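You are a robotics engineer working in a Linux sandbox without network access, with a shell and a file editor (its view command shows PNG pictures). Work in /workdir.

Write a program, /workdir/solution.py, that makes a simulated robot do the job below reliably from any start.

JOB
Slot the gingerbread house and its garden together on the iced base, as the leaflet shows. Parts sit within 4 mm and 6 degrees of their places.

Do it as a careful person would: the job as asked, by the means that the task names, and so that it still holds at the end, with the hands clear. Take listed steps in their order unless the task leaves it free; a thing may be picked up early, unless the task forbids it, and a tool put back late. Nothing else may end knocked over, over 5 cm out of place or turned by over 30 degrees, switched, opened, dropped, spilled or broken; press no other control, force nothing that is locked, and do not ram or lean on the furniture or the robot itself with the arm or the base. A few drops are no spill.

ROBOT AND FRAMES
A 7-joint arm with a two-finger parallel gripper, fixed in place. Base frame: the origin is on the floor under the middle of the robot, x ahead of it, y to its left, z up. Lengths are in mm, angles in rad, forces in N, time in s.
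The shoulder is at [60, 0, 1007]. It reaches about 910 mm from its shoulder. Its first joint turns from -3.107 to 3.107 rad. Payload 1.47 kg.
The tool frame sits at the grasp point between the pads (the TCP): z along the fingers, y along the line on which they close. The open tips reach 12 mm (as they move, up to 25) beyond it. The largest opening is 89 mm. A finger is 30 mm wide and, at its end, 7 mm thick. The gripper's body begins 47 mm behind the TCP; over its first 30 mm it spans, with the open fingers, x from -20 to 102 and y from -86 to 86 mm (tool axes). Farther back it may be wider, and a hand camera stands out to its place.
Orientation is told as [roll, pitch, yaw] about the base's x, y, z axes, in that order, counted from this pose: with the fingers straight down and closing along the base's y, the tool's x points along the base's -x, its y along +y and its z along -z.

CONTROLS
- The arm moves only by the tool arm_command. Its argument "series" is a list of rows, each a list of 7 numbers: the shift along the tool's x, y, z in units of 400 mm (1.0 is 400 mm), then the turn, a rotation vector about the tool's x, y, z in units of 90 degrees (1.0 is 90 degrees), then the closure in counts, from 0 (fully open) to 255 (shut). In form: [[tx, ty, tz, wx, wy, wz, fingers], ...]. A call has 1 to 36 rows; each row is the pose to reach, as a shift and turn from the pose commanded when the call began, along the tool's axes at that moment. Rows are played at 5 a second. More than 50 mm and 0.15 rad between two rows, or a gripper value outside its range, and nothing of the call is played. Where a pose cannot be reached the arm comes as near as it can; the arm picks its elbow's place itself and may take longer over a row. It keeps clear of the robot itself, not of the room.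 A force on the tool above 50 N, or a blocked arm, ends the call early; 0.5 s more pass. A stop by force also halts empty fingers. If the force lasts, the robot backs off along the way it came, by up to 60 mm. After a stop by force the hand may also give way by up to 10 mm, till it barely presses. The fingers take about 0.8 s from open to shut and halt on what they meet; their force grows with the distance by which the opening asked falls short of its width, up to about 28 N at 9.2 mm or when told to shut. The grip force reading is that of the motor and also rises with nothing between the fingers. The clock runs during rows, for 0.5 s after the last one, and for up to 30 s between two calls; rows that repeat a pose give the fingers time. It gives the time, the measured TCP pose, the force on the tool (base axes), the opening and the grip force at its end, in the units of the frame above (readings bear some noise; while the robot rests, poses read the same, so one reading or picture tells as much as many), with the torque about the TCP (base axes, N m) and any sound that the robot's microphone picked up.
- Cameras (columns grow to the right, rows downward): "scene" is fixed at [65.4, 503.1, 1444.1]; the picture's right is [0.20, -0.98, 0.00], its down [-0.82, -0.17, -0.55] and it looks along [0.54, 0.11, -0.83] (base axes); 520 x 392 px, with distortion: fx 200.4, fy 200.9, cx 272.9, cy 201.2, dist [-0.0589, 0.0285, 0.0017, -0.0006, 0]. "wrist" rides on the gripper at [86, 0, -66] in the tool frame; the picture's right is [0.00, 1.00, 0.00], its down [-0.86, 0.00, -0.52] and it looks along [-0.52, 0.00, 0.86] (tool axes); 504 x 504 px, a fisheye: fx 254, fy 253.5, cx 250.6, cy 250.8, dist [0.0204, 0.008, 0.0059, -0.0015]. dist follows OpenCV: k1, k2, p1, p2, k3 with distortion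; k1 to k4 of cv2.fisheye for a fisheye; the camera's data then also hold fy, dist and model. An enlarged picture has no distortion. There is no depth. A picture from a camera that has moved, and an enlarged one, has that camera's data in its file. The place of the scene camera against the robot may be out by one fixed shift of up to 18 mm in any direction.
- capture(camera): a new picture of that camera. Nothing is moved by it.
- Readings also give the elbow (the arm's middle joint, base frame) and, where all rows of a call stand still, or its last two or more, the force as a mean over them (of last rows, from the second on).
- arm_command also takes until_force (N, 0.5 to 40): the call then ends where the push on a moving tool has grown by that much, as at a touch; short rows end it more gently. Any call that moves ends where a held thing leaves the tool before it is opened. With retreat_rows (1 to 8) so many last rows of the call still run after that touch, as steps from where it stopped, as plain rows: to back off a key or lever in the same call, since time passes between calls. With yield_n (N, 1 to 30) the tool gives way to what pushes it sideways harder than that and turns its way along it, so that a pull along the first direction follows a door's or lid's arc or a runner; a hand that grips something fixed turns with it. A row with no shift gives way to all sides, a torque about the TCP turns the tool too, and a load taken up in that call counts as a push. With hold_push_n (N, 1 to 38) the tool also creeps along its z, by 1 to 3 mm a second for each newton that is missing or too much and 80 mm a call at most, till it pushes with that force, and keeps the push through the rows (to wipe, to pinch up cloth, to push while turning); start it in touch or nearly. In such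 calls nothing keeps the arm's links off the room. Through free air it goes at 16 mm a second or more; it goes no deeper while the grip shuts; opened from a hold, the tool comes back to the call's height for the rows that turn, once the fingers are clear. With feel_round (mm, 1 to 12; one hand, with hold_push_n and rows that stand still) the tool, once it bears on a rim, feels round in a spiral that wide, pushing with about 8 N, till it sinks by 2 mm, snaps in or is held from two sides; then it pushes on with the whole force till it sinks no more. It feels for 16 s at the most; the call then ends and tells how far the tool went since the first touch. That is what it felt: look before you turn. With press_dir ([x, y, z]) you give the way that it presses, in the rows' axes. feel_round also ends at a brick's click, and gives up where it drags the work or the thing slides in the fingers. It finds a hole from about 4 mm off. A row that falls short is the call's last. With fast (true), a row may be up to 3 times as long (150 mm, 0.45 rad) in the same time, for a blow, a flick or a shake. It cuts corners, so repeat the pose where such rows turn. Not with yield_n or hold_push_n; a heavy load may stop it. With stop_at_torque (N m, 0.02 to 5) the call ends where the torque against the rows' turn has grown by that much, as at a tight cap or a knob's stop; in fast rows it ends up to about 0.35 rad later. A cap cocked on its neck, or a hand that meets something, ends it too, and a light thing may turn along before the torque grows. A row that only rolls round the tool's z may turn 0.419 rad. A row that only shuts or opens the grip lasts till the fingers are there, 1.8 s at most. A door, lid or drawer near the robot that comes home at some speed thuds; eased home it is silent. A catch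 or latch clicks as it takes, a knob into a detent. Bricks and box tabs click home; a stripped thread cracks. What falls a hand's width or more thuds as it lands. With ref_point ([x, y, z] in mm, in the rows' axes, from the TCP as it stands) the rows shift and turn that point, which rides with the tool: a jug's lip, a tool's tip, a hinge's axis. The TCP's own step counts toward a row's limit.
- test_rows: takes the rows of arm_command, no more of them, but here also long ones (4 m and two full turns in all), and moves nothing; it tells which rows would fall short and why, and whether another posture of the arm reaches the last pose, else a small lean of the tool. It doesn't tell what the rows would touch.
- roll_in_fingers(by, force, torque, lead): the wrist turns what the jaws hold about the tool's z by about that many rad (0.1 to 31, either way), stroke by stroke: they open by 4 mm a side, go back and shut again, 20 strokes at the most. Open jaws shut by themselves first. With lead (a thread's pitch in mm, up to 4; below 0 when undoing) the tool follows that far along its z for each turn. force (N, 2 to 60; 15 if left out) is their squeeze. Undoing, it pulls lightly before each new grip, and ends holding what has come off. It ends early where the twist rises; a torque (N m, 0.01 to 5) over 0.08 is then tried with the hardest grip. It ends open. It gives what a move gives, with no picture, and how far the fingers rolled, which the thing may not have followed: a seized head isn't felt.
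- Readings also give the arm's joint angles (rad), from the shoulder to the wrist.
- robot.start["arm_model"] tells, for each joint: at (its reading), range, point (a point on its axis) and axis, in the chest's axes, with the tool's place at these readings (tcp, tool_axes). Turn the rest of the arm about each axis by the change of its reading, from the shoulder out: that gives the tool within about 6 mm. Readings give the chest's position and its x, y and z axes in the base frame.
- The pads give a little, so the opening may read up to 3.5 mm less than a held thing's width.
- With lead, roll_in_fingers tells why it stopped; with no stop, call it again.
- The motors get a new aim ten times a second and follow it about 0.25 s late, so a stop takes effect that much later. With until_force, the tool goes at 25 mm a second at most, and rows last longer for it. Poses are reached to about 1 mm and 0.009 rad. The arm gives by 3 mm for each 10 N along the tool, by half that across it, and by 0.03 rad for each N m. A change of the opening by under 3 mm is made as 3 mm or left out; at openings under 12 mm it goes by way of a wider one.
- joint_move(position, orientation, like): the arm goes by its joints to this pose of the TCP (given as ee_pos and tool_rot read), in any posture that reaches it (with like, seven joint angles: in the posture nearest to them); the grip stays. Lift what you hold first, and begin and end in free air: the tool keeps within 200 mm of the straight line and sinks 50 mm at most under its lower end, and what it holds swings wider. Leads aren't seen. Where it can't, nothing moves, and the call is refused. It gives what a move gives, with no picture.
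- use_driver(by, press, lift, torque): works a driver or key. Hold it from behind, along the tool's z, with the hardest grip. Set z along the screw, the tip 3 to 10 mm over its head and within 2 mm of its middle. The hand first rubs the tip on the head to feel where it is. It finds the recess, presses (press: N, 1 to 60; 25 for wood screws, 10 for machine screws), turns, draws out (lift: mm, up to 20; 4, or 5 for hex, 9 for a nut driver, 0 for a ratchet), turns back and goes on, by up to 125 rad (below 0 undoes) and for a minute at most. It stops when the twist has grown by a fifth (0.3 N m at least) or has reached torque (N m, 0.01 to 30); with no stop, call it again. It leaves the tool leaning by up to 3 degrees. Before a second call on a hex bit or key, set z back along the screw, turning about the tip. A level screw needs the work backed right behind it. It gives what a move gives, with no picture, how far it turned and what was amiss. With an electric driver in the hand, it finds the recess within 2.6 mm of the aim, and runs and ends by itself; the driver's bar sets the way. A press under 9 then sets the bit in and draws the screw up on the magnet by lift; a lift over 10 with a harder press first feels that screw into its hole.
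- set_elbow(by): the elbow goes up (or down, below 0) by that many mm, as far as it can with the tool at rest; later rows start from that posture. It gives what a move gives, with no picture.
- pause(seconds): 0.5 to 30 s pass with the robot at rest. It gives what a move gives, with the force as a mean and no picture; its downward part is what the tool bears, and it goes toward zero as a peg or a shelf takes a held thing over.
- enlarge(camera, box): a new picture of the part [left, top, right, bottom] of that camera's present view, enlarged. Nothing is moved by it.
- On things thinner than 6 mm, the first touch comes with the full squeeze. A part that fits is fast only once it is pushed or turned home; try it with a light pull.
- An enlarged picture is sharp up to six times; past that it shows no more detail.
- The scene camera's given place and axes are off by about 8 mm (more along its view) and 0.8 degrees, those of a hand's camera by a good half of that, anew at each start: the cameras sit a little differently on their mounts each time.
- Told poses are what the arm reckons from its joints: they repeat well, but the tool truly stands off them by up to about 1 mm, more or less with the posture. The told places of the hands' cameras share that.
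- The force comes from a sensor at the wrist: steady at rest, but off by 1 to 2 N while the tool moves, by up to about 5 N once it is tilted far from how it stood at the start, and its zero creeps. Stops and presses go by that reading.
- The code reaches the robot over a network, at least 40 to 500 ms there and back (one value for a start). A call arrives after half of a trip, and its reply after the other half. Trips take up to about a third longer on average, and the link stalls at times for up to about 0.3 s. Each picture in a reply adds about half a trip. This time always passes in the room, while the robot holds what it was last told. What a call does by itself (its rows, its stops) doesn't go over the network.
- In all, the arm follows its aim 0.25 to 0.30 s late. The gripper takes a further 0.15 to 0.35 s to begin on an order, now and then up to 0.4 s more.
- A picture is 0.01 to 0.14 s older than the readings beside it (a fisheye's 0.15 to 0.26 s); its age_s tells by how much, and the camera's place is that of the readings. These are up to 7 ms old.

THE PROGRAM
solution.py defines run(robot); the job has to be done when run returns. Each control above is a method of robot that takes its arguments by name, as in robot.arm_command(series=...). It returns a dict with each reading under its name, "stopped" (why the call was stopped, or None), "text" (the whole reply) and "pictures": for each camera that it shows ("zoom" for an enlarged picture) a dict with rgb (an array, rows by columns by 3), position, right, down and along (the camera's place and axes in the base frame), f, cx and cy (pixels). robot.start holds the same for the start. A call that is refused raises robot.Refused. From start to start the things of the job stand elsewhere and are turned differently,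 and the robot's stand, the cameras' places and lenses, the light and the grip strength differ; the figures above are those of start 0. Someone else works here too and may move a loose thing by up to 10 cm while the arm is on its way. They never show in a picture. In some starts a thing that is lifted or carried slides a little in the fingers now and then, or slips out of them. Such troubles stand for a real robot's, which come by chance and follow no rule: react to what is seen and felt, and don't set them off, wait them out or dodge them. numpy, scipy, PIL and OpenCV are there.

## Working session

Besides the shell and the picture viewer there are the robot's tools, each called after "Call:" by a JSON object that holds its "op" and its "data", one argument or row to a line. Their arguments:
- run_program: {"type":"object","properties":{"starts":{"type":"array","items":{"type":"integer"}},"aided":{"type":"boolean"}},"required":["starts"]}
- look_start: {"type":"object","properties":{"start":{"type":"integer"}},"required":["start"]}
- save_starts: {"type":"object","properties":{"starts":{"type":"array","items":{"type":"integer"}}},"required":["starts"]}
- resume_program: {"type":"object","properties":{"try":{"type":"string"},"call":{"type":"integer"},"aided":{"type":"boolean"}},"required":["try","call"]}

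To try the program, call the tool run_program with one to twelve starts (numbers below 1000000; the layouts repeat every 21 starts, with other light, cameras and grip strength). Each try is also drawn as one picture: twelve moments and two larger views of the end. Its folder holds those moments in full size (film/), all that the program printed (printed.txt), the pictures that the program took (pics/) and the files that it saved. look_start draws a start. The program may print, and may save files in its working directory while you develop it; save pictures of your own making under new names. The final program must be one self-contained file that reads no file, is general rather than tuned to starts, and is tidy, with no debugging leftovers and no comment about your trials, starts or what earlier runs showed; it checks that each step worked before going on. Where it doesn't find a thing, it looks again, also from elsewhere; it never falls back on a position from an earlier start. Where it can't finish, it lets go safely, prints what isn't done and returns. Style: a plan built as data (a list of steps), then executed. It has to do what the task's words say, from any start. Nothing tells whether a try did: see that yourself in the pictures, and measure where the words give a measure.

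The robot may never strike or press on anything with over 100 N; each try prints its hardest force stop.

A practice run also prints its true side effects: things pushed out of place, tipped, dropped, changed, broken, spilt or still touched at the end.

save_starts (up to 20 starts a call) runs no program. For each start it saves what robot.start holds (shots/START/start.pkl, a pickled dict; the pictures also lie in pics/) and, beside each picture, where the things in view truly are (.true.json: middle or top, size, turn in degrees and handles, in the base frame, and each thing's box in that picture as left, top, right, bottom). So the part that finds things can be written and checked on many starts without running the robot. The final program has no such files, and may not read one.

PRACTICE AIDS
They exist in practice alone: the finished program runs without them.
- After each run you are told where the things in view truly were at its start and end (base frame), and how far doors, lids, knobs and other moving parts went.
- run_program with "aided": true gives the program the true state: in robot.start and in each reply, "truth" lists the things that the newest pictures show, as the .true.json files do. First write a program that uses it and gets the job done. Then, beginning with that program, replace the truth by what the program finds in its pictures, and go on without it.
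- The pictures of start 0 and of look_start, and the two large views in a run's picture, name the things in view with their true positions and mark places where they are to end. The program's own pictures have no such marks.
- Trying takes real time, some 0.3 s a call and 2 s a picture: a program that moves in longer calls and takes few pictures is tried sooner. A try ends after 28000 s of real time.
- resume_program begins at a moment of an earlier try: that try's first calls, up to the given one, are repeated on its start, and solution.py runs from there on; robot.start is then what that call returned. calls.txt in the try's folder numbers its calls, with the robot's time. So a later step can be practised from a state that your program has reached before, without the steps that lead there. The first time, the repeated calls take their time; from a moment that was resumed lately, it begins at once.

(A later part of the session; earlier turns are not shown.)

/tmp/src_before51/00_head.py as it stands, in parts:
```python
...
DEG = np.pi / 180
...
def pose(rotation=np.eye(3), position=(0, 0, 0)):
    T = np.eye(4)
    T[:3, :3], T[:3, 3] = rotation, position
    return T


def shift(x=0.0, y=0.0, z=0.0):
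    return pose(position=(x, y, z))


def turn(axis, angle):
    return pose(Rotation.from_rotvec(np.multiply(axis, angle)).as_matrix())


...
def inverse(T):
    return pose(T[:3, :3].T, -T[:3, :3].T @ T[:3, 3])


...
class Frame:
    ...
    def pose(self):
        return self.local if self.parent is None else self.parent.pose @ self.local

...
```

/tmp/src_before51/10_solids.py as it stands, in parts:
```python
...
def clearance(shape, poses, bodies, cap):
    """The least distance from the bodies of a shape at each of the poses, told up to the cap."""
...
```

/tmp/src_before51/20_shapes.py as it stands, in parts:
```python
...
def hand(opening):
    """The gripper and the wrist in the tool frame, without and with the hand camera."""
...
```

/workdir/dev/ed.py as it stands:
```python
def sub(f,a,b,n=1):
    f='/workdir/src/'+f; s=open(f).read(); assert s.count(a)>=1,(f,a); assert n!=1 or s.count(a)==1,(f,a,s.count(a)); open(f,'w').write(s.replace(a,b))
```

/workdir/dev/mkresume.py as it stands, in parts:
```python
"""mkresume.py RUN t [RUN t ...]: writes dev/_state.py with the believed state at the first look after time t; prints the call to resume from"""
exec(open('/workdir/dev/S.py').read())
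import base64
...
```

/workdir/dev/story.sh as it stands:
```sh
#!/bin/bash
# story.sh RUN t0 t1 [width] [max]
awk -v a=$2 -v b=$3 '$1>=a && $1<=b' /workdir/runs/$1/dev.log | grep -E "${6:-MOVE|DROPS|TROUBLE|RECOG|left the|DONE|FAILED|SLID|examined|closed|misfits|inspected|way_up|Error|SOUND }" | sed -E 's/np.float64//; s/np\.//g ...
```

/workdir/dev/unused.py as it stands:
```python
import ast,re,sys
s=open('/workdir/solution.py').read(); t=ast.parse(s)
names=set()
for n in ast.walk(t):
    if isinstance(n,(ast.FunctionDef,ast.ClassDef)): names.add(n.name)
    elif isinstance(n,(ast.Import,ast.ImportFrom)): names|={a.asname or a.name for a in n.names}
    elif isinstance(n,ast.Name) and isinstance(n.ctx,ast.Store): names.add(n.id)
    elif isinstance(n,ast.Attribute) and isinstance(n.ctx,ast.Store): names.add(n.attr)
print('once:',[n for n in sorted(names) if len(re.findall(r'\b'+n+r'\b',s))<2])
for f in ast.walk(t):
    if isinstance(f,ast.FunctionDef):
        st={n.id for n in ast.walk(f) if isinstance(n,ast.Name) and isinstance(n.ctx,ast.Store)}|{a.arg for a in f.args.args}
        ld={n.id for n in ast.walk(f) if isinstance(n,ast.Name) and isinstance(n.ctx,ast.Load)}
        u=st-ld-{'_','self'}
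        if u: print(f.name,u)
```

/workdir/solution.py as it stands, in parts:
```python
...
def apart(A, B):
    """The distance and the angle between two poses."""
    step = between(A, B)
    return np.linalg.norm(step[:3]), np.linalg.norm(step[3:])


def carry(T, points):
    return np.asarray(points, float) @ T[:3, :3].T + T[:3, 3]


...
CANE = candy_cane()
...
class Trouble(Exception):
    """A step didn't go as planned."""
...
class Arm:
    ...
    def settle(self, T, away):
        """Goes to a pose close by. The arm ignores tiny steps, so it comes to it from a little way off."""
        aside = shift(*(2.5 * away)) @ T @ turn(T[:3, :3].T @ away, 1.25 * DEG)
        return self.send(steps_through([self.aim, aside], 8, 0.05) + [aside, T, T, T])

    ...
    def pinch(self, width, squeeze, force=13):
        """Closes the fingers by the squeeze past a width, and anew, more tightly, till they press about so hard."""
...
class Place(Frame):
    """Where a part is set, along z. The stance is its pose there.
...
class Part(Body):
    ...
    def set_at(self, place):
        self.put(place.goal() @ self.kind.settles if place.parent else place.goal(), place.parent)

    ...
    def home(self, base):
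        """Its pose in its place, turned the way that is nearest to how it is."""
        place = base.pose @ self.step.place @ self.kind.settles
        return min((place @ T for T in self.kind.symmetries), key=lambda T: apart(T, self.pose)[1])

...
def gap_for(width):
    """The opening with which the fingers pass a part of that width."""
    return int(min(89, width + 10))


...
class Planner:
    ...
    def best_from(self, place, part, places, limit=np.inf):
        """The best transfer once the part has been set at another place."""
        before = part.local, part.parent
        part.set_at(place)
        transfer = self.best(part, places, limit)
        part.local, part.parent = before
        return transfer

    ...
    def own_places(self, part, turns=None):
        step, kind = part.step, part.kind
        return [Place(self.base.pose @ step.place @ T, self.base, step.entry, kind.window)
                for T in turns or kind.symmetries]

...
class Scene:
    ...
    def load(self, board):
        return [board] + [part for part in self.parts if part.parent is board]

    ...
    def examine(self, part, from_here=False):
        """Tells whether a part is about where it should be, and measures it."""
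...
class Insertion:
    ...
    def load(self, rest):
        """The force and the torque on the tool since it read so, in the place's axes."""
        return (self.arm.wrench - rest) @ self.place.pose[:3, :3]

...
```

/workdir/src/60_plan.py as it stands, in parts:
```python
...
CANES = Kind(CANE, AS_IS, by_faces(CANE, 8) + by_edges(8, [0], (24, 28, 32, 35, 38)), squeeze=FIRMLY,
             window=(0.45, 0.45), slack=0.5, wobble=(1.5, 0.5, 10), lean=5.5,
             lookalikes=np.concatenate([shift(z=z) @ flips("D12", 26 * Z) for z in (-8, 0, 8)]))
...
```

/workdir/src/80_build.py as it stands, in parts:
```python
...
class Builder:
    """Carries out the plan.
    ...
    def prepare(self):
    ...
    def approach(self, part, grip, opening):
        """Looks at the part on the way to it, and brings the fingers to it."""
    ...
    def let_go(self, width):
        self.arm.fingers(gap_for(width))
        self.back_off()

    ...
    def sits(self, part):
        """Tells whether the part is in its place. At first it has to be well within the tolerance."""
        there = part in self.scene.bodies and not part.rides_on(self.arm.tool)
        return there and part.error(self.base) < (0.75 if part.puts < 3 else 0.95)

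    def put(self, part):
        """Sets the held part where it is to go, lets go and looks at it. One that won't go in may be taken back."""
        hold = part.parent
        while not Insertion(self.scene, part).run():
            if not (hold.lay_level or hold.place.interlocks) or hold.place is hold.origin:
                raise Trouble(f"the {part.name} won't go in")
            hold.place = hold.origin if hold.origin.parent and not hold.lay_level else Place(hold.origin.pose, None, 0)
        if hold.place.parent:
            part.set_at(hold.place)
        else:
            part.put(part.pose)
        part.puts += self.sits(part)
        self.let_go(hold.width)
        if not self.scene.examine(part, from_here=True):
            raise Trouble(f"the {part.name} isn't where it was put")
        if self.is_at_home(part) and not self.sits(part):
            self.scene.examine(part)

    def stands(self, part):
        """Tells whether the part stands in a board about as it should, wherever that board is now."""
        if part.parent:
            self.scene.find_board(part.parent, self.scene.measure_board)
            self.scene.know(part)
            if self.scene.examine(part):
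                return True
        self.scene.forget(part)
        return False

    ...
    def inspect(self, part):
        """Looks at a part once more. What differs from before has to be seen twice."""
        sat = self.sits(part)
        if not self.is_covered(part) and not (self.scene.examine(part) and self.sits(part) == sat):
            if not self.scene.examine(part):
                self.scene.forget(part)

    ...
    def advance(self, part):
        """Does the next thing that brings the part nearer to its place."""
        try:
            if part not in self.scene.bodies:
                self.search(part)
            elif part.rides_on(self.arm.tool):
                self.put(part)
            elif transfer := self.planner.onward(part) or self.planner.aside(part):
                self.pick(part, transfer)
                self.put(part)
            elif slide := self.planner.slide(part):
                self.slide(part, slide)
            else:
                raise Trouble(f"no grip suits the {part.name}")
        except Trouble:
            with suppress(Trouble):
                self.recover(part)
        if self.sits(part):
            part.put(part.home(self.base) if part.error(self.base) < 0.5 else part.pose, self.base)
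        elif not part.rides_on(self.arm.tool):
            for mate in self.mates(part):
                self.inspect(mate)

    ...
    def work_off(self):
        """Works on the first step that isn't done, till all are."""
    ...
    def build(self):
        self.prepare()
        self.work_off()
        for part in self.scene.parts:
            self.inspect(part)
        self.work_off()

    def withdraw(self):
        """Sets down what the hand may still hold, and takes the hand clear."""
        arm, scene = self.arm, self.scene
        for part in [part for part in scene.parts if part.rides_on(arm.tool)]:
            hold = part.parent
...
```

```bash
cd /workdir && cat >> dev/t80.py <<'E'
c=[p for p in parts if p.kind is CANES][1]; home=c.pose; others=[b for b in bodies if b is not c]
for x,z,lean in ((12,72,10),(12,72,0),(9,72,0),(12,76,10),(6,72,0),(12,72,20),(9,72,-10)):
    g=shift(x,0,z)@turn(Y,lean*DEG)@turn(Y,np.pi)
    T=base.pose@c.step.place@g
    for op,y in ((18,0),(22,-8),(36,0)):
        U=base.pose@shift(y=y)@inverse(base.pose)@T
        print(x,z,lean,op,y,sorted([(round(float(clearance(hand(op)[1],U,[b],20)[0]),1),b.name) for b in others])[:3])
E
python3 dev/t80.py | tail -21
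```

```text
12 72 10 18 0 [(5.2, 'right roof panel'), (17.1, 'front gable'), (19.3, 'right fence')]
12 72 10 22 -8 [(8.4, 'right roof panel'), (11.9, 'right fence'), (20.0, 'back gable')]
12 72 10 36 0 [(0.6, 'right roof panel'), (10.4, 'right side wall'), (12.5, 'front gable')]
12 72 0 18 0 [(1.1, 'right roof panel'), (15.5, 'front gable'), (19.4, 'right side wall')]
12 72 0 22 -8 [(4.2, 'right roof panel'), (13.1, 'right fence'), (19.3, 'front gable')]
12 72 0 36 0 [(-1.9, 'right roof panel'), (10.4, 'right side wall'), (10.9, 'front gable')]
9 72 0 18 0 [(-0.3, 'right roof panel'), (14.5, 'front gable'), (19.4, 'right side wall')]
9 72 0 22 -8 [(2.6, 'right roof panel'), (12.8, 'right fence'), (17.7, 'front gable')]
9 72 0 36 0 [(-2.8, 'right roof panel'), (10.4, 'right side wall'), (10.8, 'front gable')]
12 76 10 18 0 [(7.7, 'right roof panel'), (19.4, 'right side wall'), (20.0, 'back gable')]
12 76 10 22 -8 [(11.0, 'right roof panel'), (15.1, 'right fence'), (20.0, 'back gable')]
12 76 10 36 0 [(2.3, 'right roof panel'), (10.4, 'right side wall'), (15.6, 'front gable')]
6 72 0 18 0 [(-1.0, 'right roof panel'), (12.8, 'front gable'), (19.4, 'right side wall')]
6 72 0 22 -8 [(0.9, 'right roof panel'), (13.1, 'right fence'), (16.0, 'front gable')]
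6 72 0 36 0 [(-4.1, 'right roof panel'), (9.2, 'front gable'), (10.4, 'right side wall')]
12 72 20 18 0 [(8.6, 'right roof panel'), (18.3, 'right fence'), (18.7, 'front gable')]
12 72 20 22 -8 [(10.3, 'right fence'), (12.1, 'right roof panel'), (20.0, 'back gable')]
12 72 20 36 0 [(3.0, 'right roof panel'), (10.4, 'right side wall'), (11.6, 'right fence')]
9 72 -10 18 0 [(-3.0, 'right roof panel'), (9.0, 'front gable'), (14.4, 'left roof panel')]
9 72 -10 22 -8 [(-1.8, 'right roof panel'), (11.8, 'front gable'), (13.4, 'right fence')]
9 72 -10 36 0 [(-5.8, 'right roof panel'), (5.8, 'front gable'), (10.4, 'right side wall')]
```

```bash
cd /workdir && python3 - <<'E'
import pickle,numpy as np
for s in pickle.load(open('runs/053_start160/states.pkl','rb')):
    T=[b for b in s['bodies'] if b[0]=='base'][0][1]; print(round(s['t']),s['call'],T[:2,3].round(1),round(np.degrees(np.arctan2(T[1,0],T[0,0])),1),end=' | ')
E
python3 - <<'E'
import sys; sys.path.insert(0,'/workdir/dev')
from ed import sub
sub('80_build.py','''    def stands(self, part):
''','''    def may_roll(self, part):
        """Tells whether the part is one that leans in its hole, and stands there. In time it may roll round."""
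        return part.kind.lean and np.all(apart(part.home(self.base), part.pose) < np.array([3, 25 * DEG]))

    def square(self, part):
        """Pinches a part where it stands in its hole, so that it faces as it should."""
        arm, place = self.arm, self.planner.own_places(part)[0]
        top = part.shape.points[part.shape.points[:, 2].argmax()] * (1, 0, 0.85)
        aside = shift(y=carry(inverse(place.pose) @ part.pose, top)[1])
        transfer = self.planner.best_from(Place(place.pose @ aside, self.base, 0), part, [place])
        if not transfer:
            raise Trouble(f"no grip suits the {part.name}")
        self.approach(part, inverse(part.pose) @ part.home(self.base) @ aside @ transfer.grip,
                      gap_for(transfer.width) + 3)
        arm.settle(part.home(self.base) @ transfer.grip, Z)
        arm.pinch(transfer.width, part.kind.squeeze)
        part.set_at(place)
        self.release(part, transfer.width)

    def stands(self, part):
''')
sub('80_build.py','''        part.puts += self.sits(part)
        self.let_go(hold.width)
        if not self.scene.examine(part, from_here=True):
''','''        self.release(part, hold.width)

    def release(self, part, width):
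        """Lets go of a part that has been set, and looks at it."""
        part.puts += self.sits(part)
        self.let_go(width)
        if not self.scene.examine(part, from_here=True):
''')
sub('80_build.py','''        """Sets the held part where it is to go, lets go and looks at it. One that won't go in may be taken back."""''','''        """Sets the held part where it is to go. One that won't go in may be taken back."""''')
sub('80_build.py','''                self.put(part)
            elif transfer := self.planner.onward''','''                self.put(part)
            elif self.may_roll(part):
                self.square(part)
            elif transfer := self.planner.onward''')
sub('80_build.py','''            self.inspect(part)
        self.work_off()

    def withdraw''','''            self.inspect(part)
        self.work_off()
        for part in filter(self.may_roll, self.scene.parts):
            self.advance(part)
        self.work_off()

    def withdraw''')
E
python3 dev/mkresume.py 053_start160 2253.5; cat > dev/x80.py <<'E'

def _b80(self):
    self.prepare()
    self.work_off()
    for k in range(2):
        for part in filter(self.may_roll, self.scene.parts):
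            self.advance(part)
    self.work_off()
Builder.build = _b80
E
./build.sh dev/_state.py dev/hooks.py dev/x80.py; python3 -c "import ast;ast.parse(open('solution.py').read())"
```

```text
151 53 [449.8 322.1] -48.7 | 260 129 [450.2 322.3] -48.7 | 307 163 [450.  322.2] -48.7 | 364 200 [449.7 322.3] -48.7 | 485 290 [449.9 322.6] -48.7 | 531 315 [450.1 322.4] -48.8 | 592 350 [450.4 322.4] -48.8 | 620 364 [450.4 322.4] -48.8 | 686 404 [450.1 321.9] -48.8 | 697 407 [450.1 321.9] -48.8 | 746 425 [450.1 321.9] -48.8 | 820 445 [450.1 321.9] -48.8 | 891 463 [450.1 321.9] -48.8 | 952 496 [451.1 321.8] -48.7 | 1006 524 [450.1 322.2] -48.8 | 1065 555 [449.8 322.5] -48.7 | 1117 584 [449.9 322.1] -48.8 | 1158 609 [449.5 322.5] -48.8 | 1211 639 [450.1 322. ] -48.8 | 1265 668 [450. 322.] -48.7 | 1323 698 [450.4 322.6] -48.7 | 1372 720 [450.  322.7] -48.7 | 1448 749 [449.9 322.4] -48.7 | 1510 773 [449.9 322.7] -48.7 | 1573 804 [449.6 322.1] -48.7 | 1625 831 [450.5 322.2] -48.7 | 1672 859 [449.8 322.2] -48.6 | 1705 878 [449.8 322.2] -48.6 | 1779 906 [449.7 322.3] -48.6 | 1969 1043 [450.3 322.5] -48.8 | 2023 1078 [450.5 322.3] -48.7 | 2072 1104 [450.6 322.7] -48.7 | 2254 1183 [449.6 322.5] -48.7 | 3028 1742 [431.5 314.6] -47.5 | 3134 1775 [432.3 314.7] -47.6 | 3196 1791 [432.3 314.7] -47.6 | 3271 1826 [431.7 314.8] -47.6 | 3316 1853 [431.3 313.4] -47.5 | 3400 1884 [431.5 313.7] -47.6 | 3460 1900 [431.4 313.9] -47.6 | 3523 1916 [431.4 313.6] -47.6 | resume at call 1183 t 2253.5
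```

Call:
{"op": "resume_program", "data": {
  "try": "053_start160",
  "call": 1183,
  "aided": true
}}

```text
start 160: the program ran to its end; ended at 2409 s after 81 calls; force stops 0; side effects: none; picture: runs/054_start160/film.png
truly, at the start (base frame, mm): iced house base middle [450.0, 322.0, 750.0], turned -49.0 degrees; gingerbread side wall middle [245.0, 676.0, 780.0], turned -39.0 degrees; gingerbread gable middle [283.0, 723.0, 803.0], turned -39.0 degrees; dark tree half middle [181.0, 651.0, 782.0], turned -39.0 degrees; light tree half middle [285.0, 567.0, 787.0], turned -39.0 degrees; gingerbread fence middle [169.0, 583.0, 767.0], turned -39.0 degrees; gingerbread roof panel middle [675.0, 171.0, 772.0], turned -46.0 degrees; candy cane middle [579.0, 108.0, 782.0], turned -46.0 degrees; gingerbread side wall middle [347.0, 593.0, 780.0], turned -39.0 degrees; gingerbread gable middle [385.0, 640.0, 803.0], turned -39.0 degrees; dark tree half middle [232.0, 610.0, 782.0], turned -39.0 degrees; light tree half middle [336.0, 525.0, 787.0], turned -39.0 degrees; gingerbread fence middle [272.0, 500.0, 767.0], turned -39.0 degrees; gingerbread roof panel middle [765.0, 79.0, 772.0], turned -46.0 degrees; candy cane middle [621.0, 65.0, 782.0], turned -46.0 degrees; chocolate door middle [186.0, 499.0, 773.0], turned -39.0 degrees
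truly, at the end (base frame, mm): iced house base middle [450.0, 322.0, 750.0], turned -49.0 degrees; gingerbread side wall middle [510.0, 315.0, 783.0], turned 41.0 degrees; gingerbread gable middle [450.0, 322.0, 806.0], turned -49.0 degrees; dark tree half middle [492.0, 222.0, 785.0], turned 131.0 degrees; light tree half middle [357.0, 376.0, 790.0], turned 41.0 degrees; gingerbread fence middle [432.0, 201.0, 770.0], turned 131.0 degrees; gingerbread roof panel middle [451.0, 381.0, 840.0], turned 131.0 degrees; candy cane middle [377.0, 318.0, 784.0], turned 132.0 degrees; gingerbread side wall middle [451.0, 382.0, 783.0], turned 41.0 degrees; gingerbread gable middle [510.0, 375.0, 806.0], turned -49.0 degrees; dark tree half middle [357.0, 376.0, 785.0], turned -49.0 degrees; light tree half middle [492.0, 223.0, 790.0], turned 41.0 degrees; gingerbread fence middle [328.0, 319.0, 770.0], turned -49.0 degrees; gingerbread roof panel middle [508.0, 315.0, 840.0], turned -49.0 degrees; candy cane middle [437.0, 250.0, 784.0], turned -49.0 degrees; chocolate door middle [441.0, 315.0, 776.0], turned -48.0 degrees
The house and its garden are built.
```

```bash
cd /workdir; dev/story.sh 054_start160 2250 2500 150 60 "grip|measured|closed|TROUBLE|examined|DONE|STOP|guarded"
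```

```text
2253.6 grip (([17., 0., 69.]), ([-1. , 0. , 0.2]), 'lean 16 10 cost 4.8', 'w', (8.0), 'to', ([-34., -58., -9.])) 2.9s
2261.0 measured True TRUE [ 0. -0.1 2.1] yaw 0.9 tilt 11
2263.8 measured True TRUE [-0.4 -0.7 2.3] yaw -0.9 tilt 11
2267.6 guarded True None [1.2, 0.3, 0.2]
2270.8 closed 7.9 F 21.8 joints [ 0.53 0.23 0.39 2.25 -0.49 0.8 2.13]
2278.0 examined True [ 0.1 -0.4 0.7 -1.2 4.7 0.9] TRUE [-0.6 0.1 0.9] yaw -1.0 tilt 6
2278.0 DONE left candy cane [-0.43 -0. 0.02 0. 5.5 0. ] rounds 1
2278.0 grip (([17., 0., 69.]), ([-1. , 0. , 0.2]), 'lean 15 10 cost 5.1', 'w', (8.0), 'to', ([ 34., -58., -9.])) 0.9s
2286.5 measured True TRUE [ 0.1 -1. 1.9] yaw -1.0 tilt 11
2289.3 measured True TRUE [-0.4 -1.4 1.9] yaw -1.4 tilt 11
2293.2 guarded True None [1.2, -0.5, 0.2]
2296.3 closed 7.9 F 22.3 joints [-0.06 0.26 0.53 2.23 0.19 0.76 -1.98]
2303.4 examined True [ 0.9 0.8 0.8 -0.2 4.6 -0.5] TRUE [ 0. -1. 0.9] yaw 0.2 tilt 6
2303.4 DONE right candy cane [-0.43 0. 0.02 0. 5.5 0. ] rounds 1
2303.4 grip (([12., 0., 72.]), ([-1. , 0. , 0.2]), 'lean 16 10 cost 4.3', 'w', (8.0), 'to', ([-34., -58., -9.])) 0.7s
2311.7 measured True TRUE [-0.6 0.2 1.8] yaw -0.2 tilt 6
2314.6 measured True TRUE [-1. -1.1 1.8] yaw -1.3 tilt 6
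2318.5 guarded True None [1.2, 0.4, 0.0]
2321.4 closed 7.9 F 21.8 joints [ 0.47 0.22 0.43 2.24 -0.5 0.82 2.13]
2328.3 examined True [ 0.1 -0.3 0.7 -0.5 4.8 0.8] TRUE [ 0.1 -0.4 1. ] yaw -0.9 tilt 6
2328.3 DONE left candy cane [-0.43 -0. 0.02 0. 5.5 0. ] rounds 1
2328.3 grip (([12., 0., 72.]), ([-1. , 0. , 0.2]), 'lean 15 10 cost 4.3', 'w', (8.0), 'to', ([ 34., -58., -9.])) 0.6s
2336.6 measured True TRUE [1.2 0.5 1.9] yaw -0.2 tilt 6
2339.5 measured True TRUE [ 0.2 -1. 2. ] yaw -1.1 tilt 6
2343.4 guarded True None [1.3, -0.3, 0.3]
2346.5 closed 7.9 F 21.9 joints [-0.08 0.26 0.56 2.23 0.18 0.77 -1.96]
2353.8 examined True [0.3 1. 0.9 0.4 5.1 0.2] TRUE [ 0.2 -0.9 0.9] yaw 0.4 tilt 6
2353.8 DONE right candy cane [-0.43 0. 0.02 0. 5.5 -0. ] rounds 1
2353.8 grip (([12., 0., 72.]), ([-1. , 0. , 0.2]), 'lean 16 10 cost 4.3', 'w', (8.0), 'to', ([-34., -58., -9.])) 0.7s
2362.3 measured True TRUE [ 0.3 -0.4 1.9] yaw -0.2 tilt 6
2365.2 measured True TRUE [-0.3 -1.1 1.9] yaw -0.8 tilt 6
2369.1 guarded True None [1.4, 0.7, 0.0]
2372.0 closed 7.9 F 22.4 joints [ 0.46 0.22 0.45 2.25 -0.51 0.8 2.13]
2378.9 examined True [ 0.2 -0.4 0.7 -0.4 4.7 0.6] TRUE [ 0.1 -0. 1. ] yaw 0.3 tilt 6
2378.9 DONE left candy cane [-0.43 -0. 0.02 0. 5.5 0. ] rounds 1
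2378.9 grip (([12., 0., 72.]), ([-1. , 0. , 0.2]), 'lean 15 10 cost 4.3', 'w', (8.0), 'to', ([ 34., -58., -9.])) 0.7s
2387.4 measured True TRUE [1.4 0.2 2. ] yaw 0.8 tilt 6
2390.4 measured True TRUE [ 0. -0.8 2. ] yaw -0.5 tilt 6
2394.3 guarded True None [1.7, -0.2, 0.4]
2397.3 closed 7.9 F 21.3 joints [-0.24 0.29 0.72 2.24 0.11 0.76 -1.91]
2404.5 examined True [ 0.3 1. 0.9 -0.1 5.2 0.1] TRUE [ 0.3 -1.2 1. ] yaw -0.5 tilt 6
2404.5 DONE right candy cane [-0.43 0. 0.02 -0. 5.5 -0. ] rounds 1
```

View /workdir/runs/054_start160/film.png

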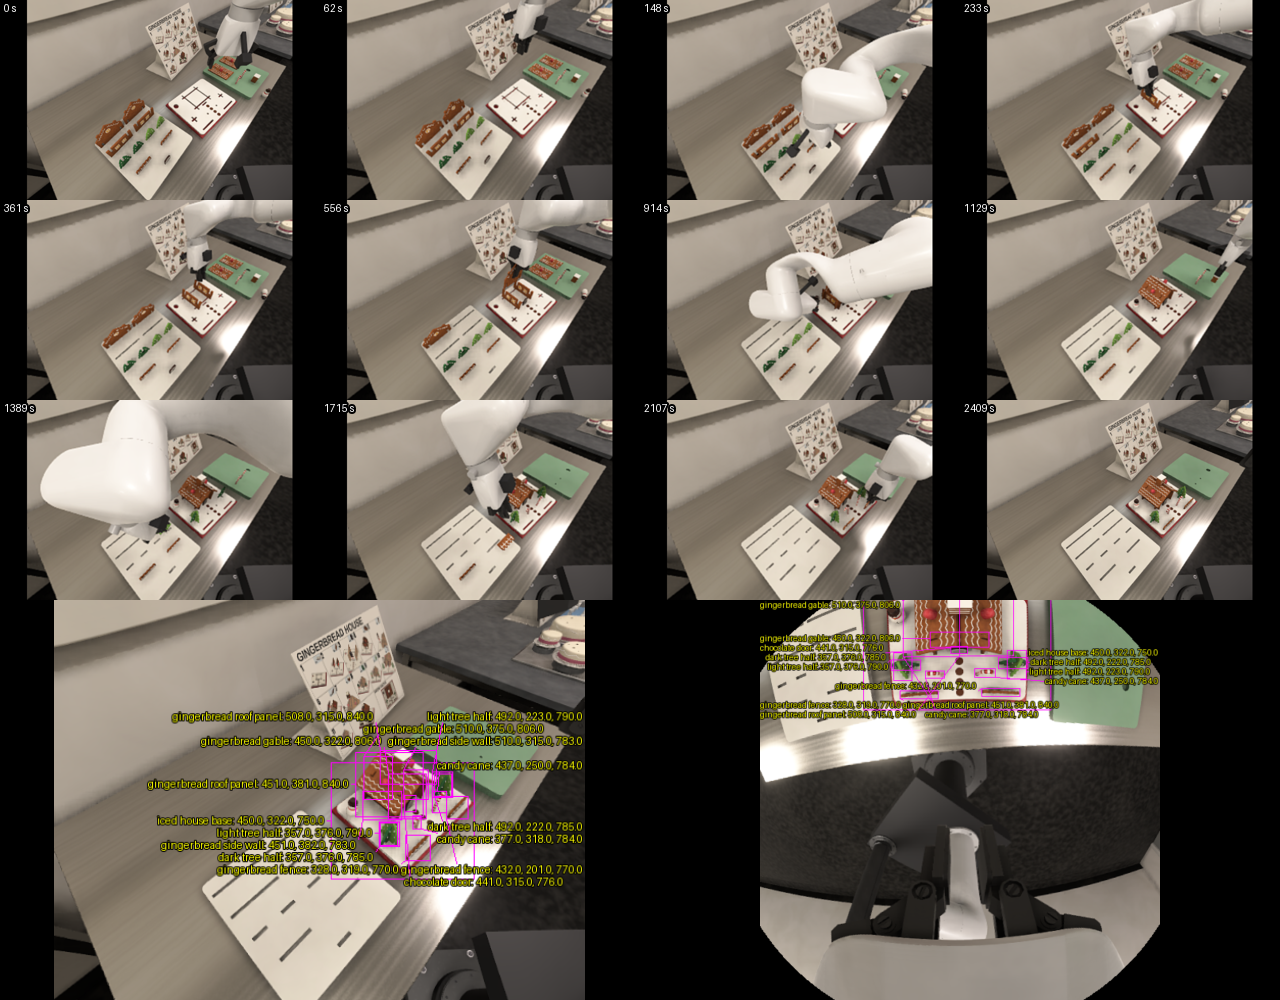

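```bash
cd /workdir && python3 - <<'E'
import sys; sys.path.insert(0,'/workdir/dev')
from ed import sub
sub('80_build.py','''        top = part.shape.points[part.shape.points[:, 2].argmax()] * (1, 0, 0.85)
        aside = shift(y=carry(inverse(place.pose) @ part.pose, top)[1])
''','''        top = part.shape.points[part.shape.points[:, 2] > 0.75 * part.shape.high[2]].mean(0)
        aside = shift(y=carry(inverse(place.pose) @ part.pose, top)[1])
''')
E
python3 - <<'E'
exec(open('/workdir/dev/S.py').read())
print(CANE.points[CANE.points[:,2]>0.75*CANE.high[2]].mean(0), CANE.points[CANE.points[:,2].argmax()]*(1,0,.85))
E
./build.sh && awk 'length>120' solution.py; python3 dev/unused.py; python3 -c "import ast;ast.parse(open('solution.py').read())"; grep -nE "open\(|pickle|truth|print\(" solution.py; cp solution.py /tmp/clean55.py; cp -r src /tmp/src_55
```

```text
[ 8.83  0.25 57.21] [ 8.5   0.   55.06]
once: []
2876:        print(f"Stopped: {trouble}.")
2880:    print(f"Not in place: {', '.join(left)}." if left else "The house and its garden are built.")
```

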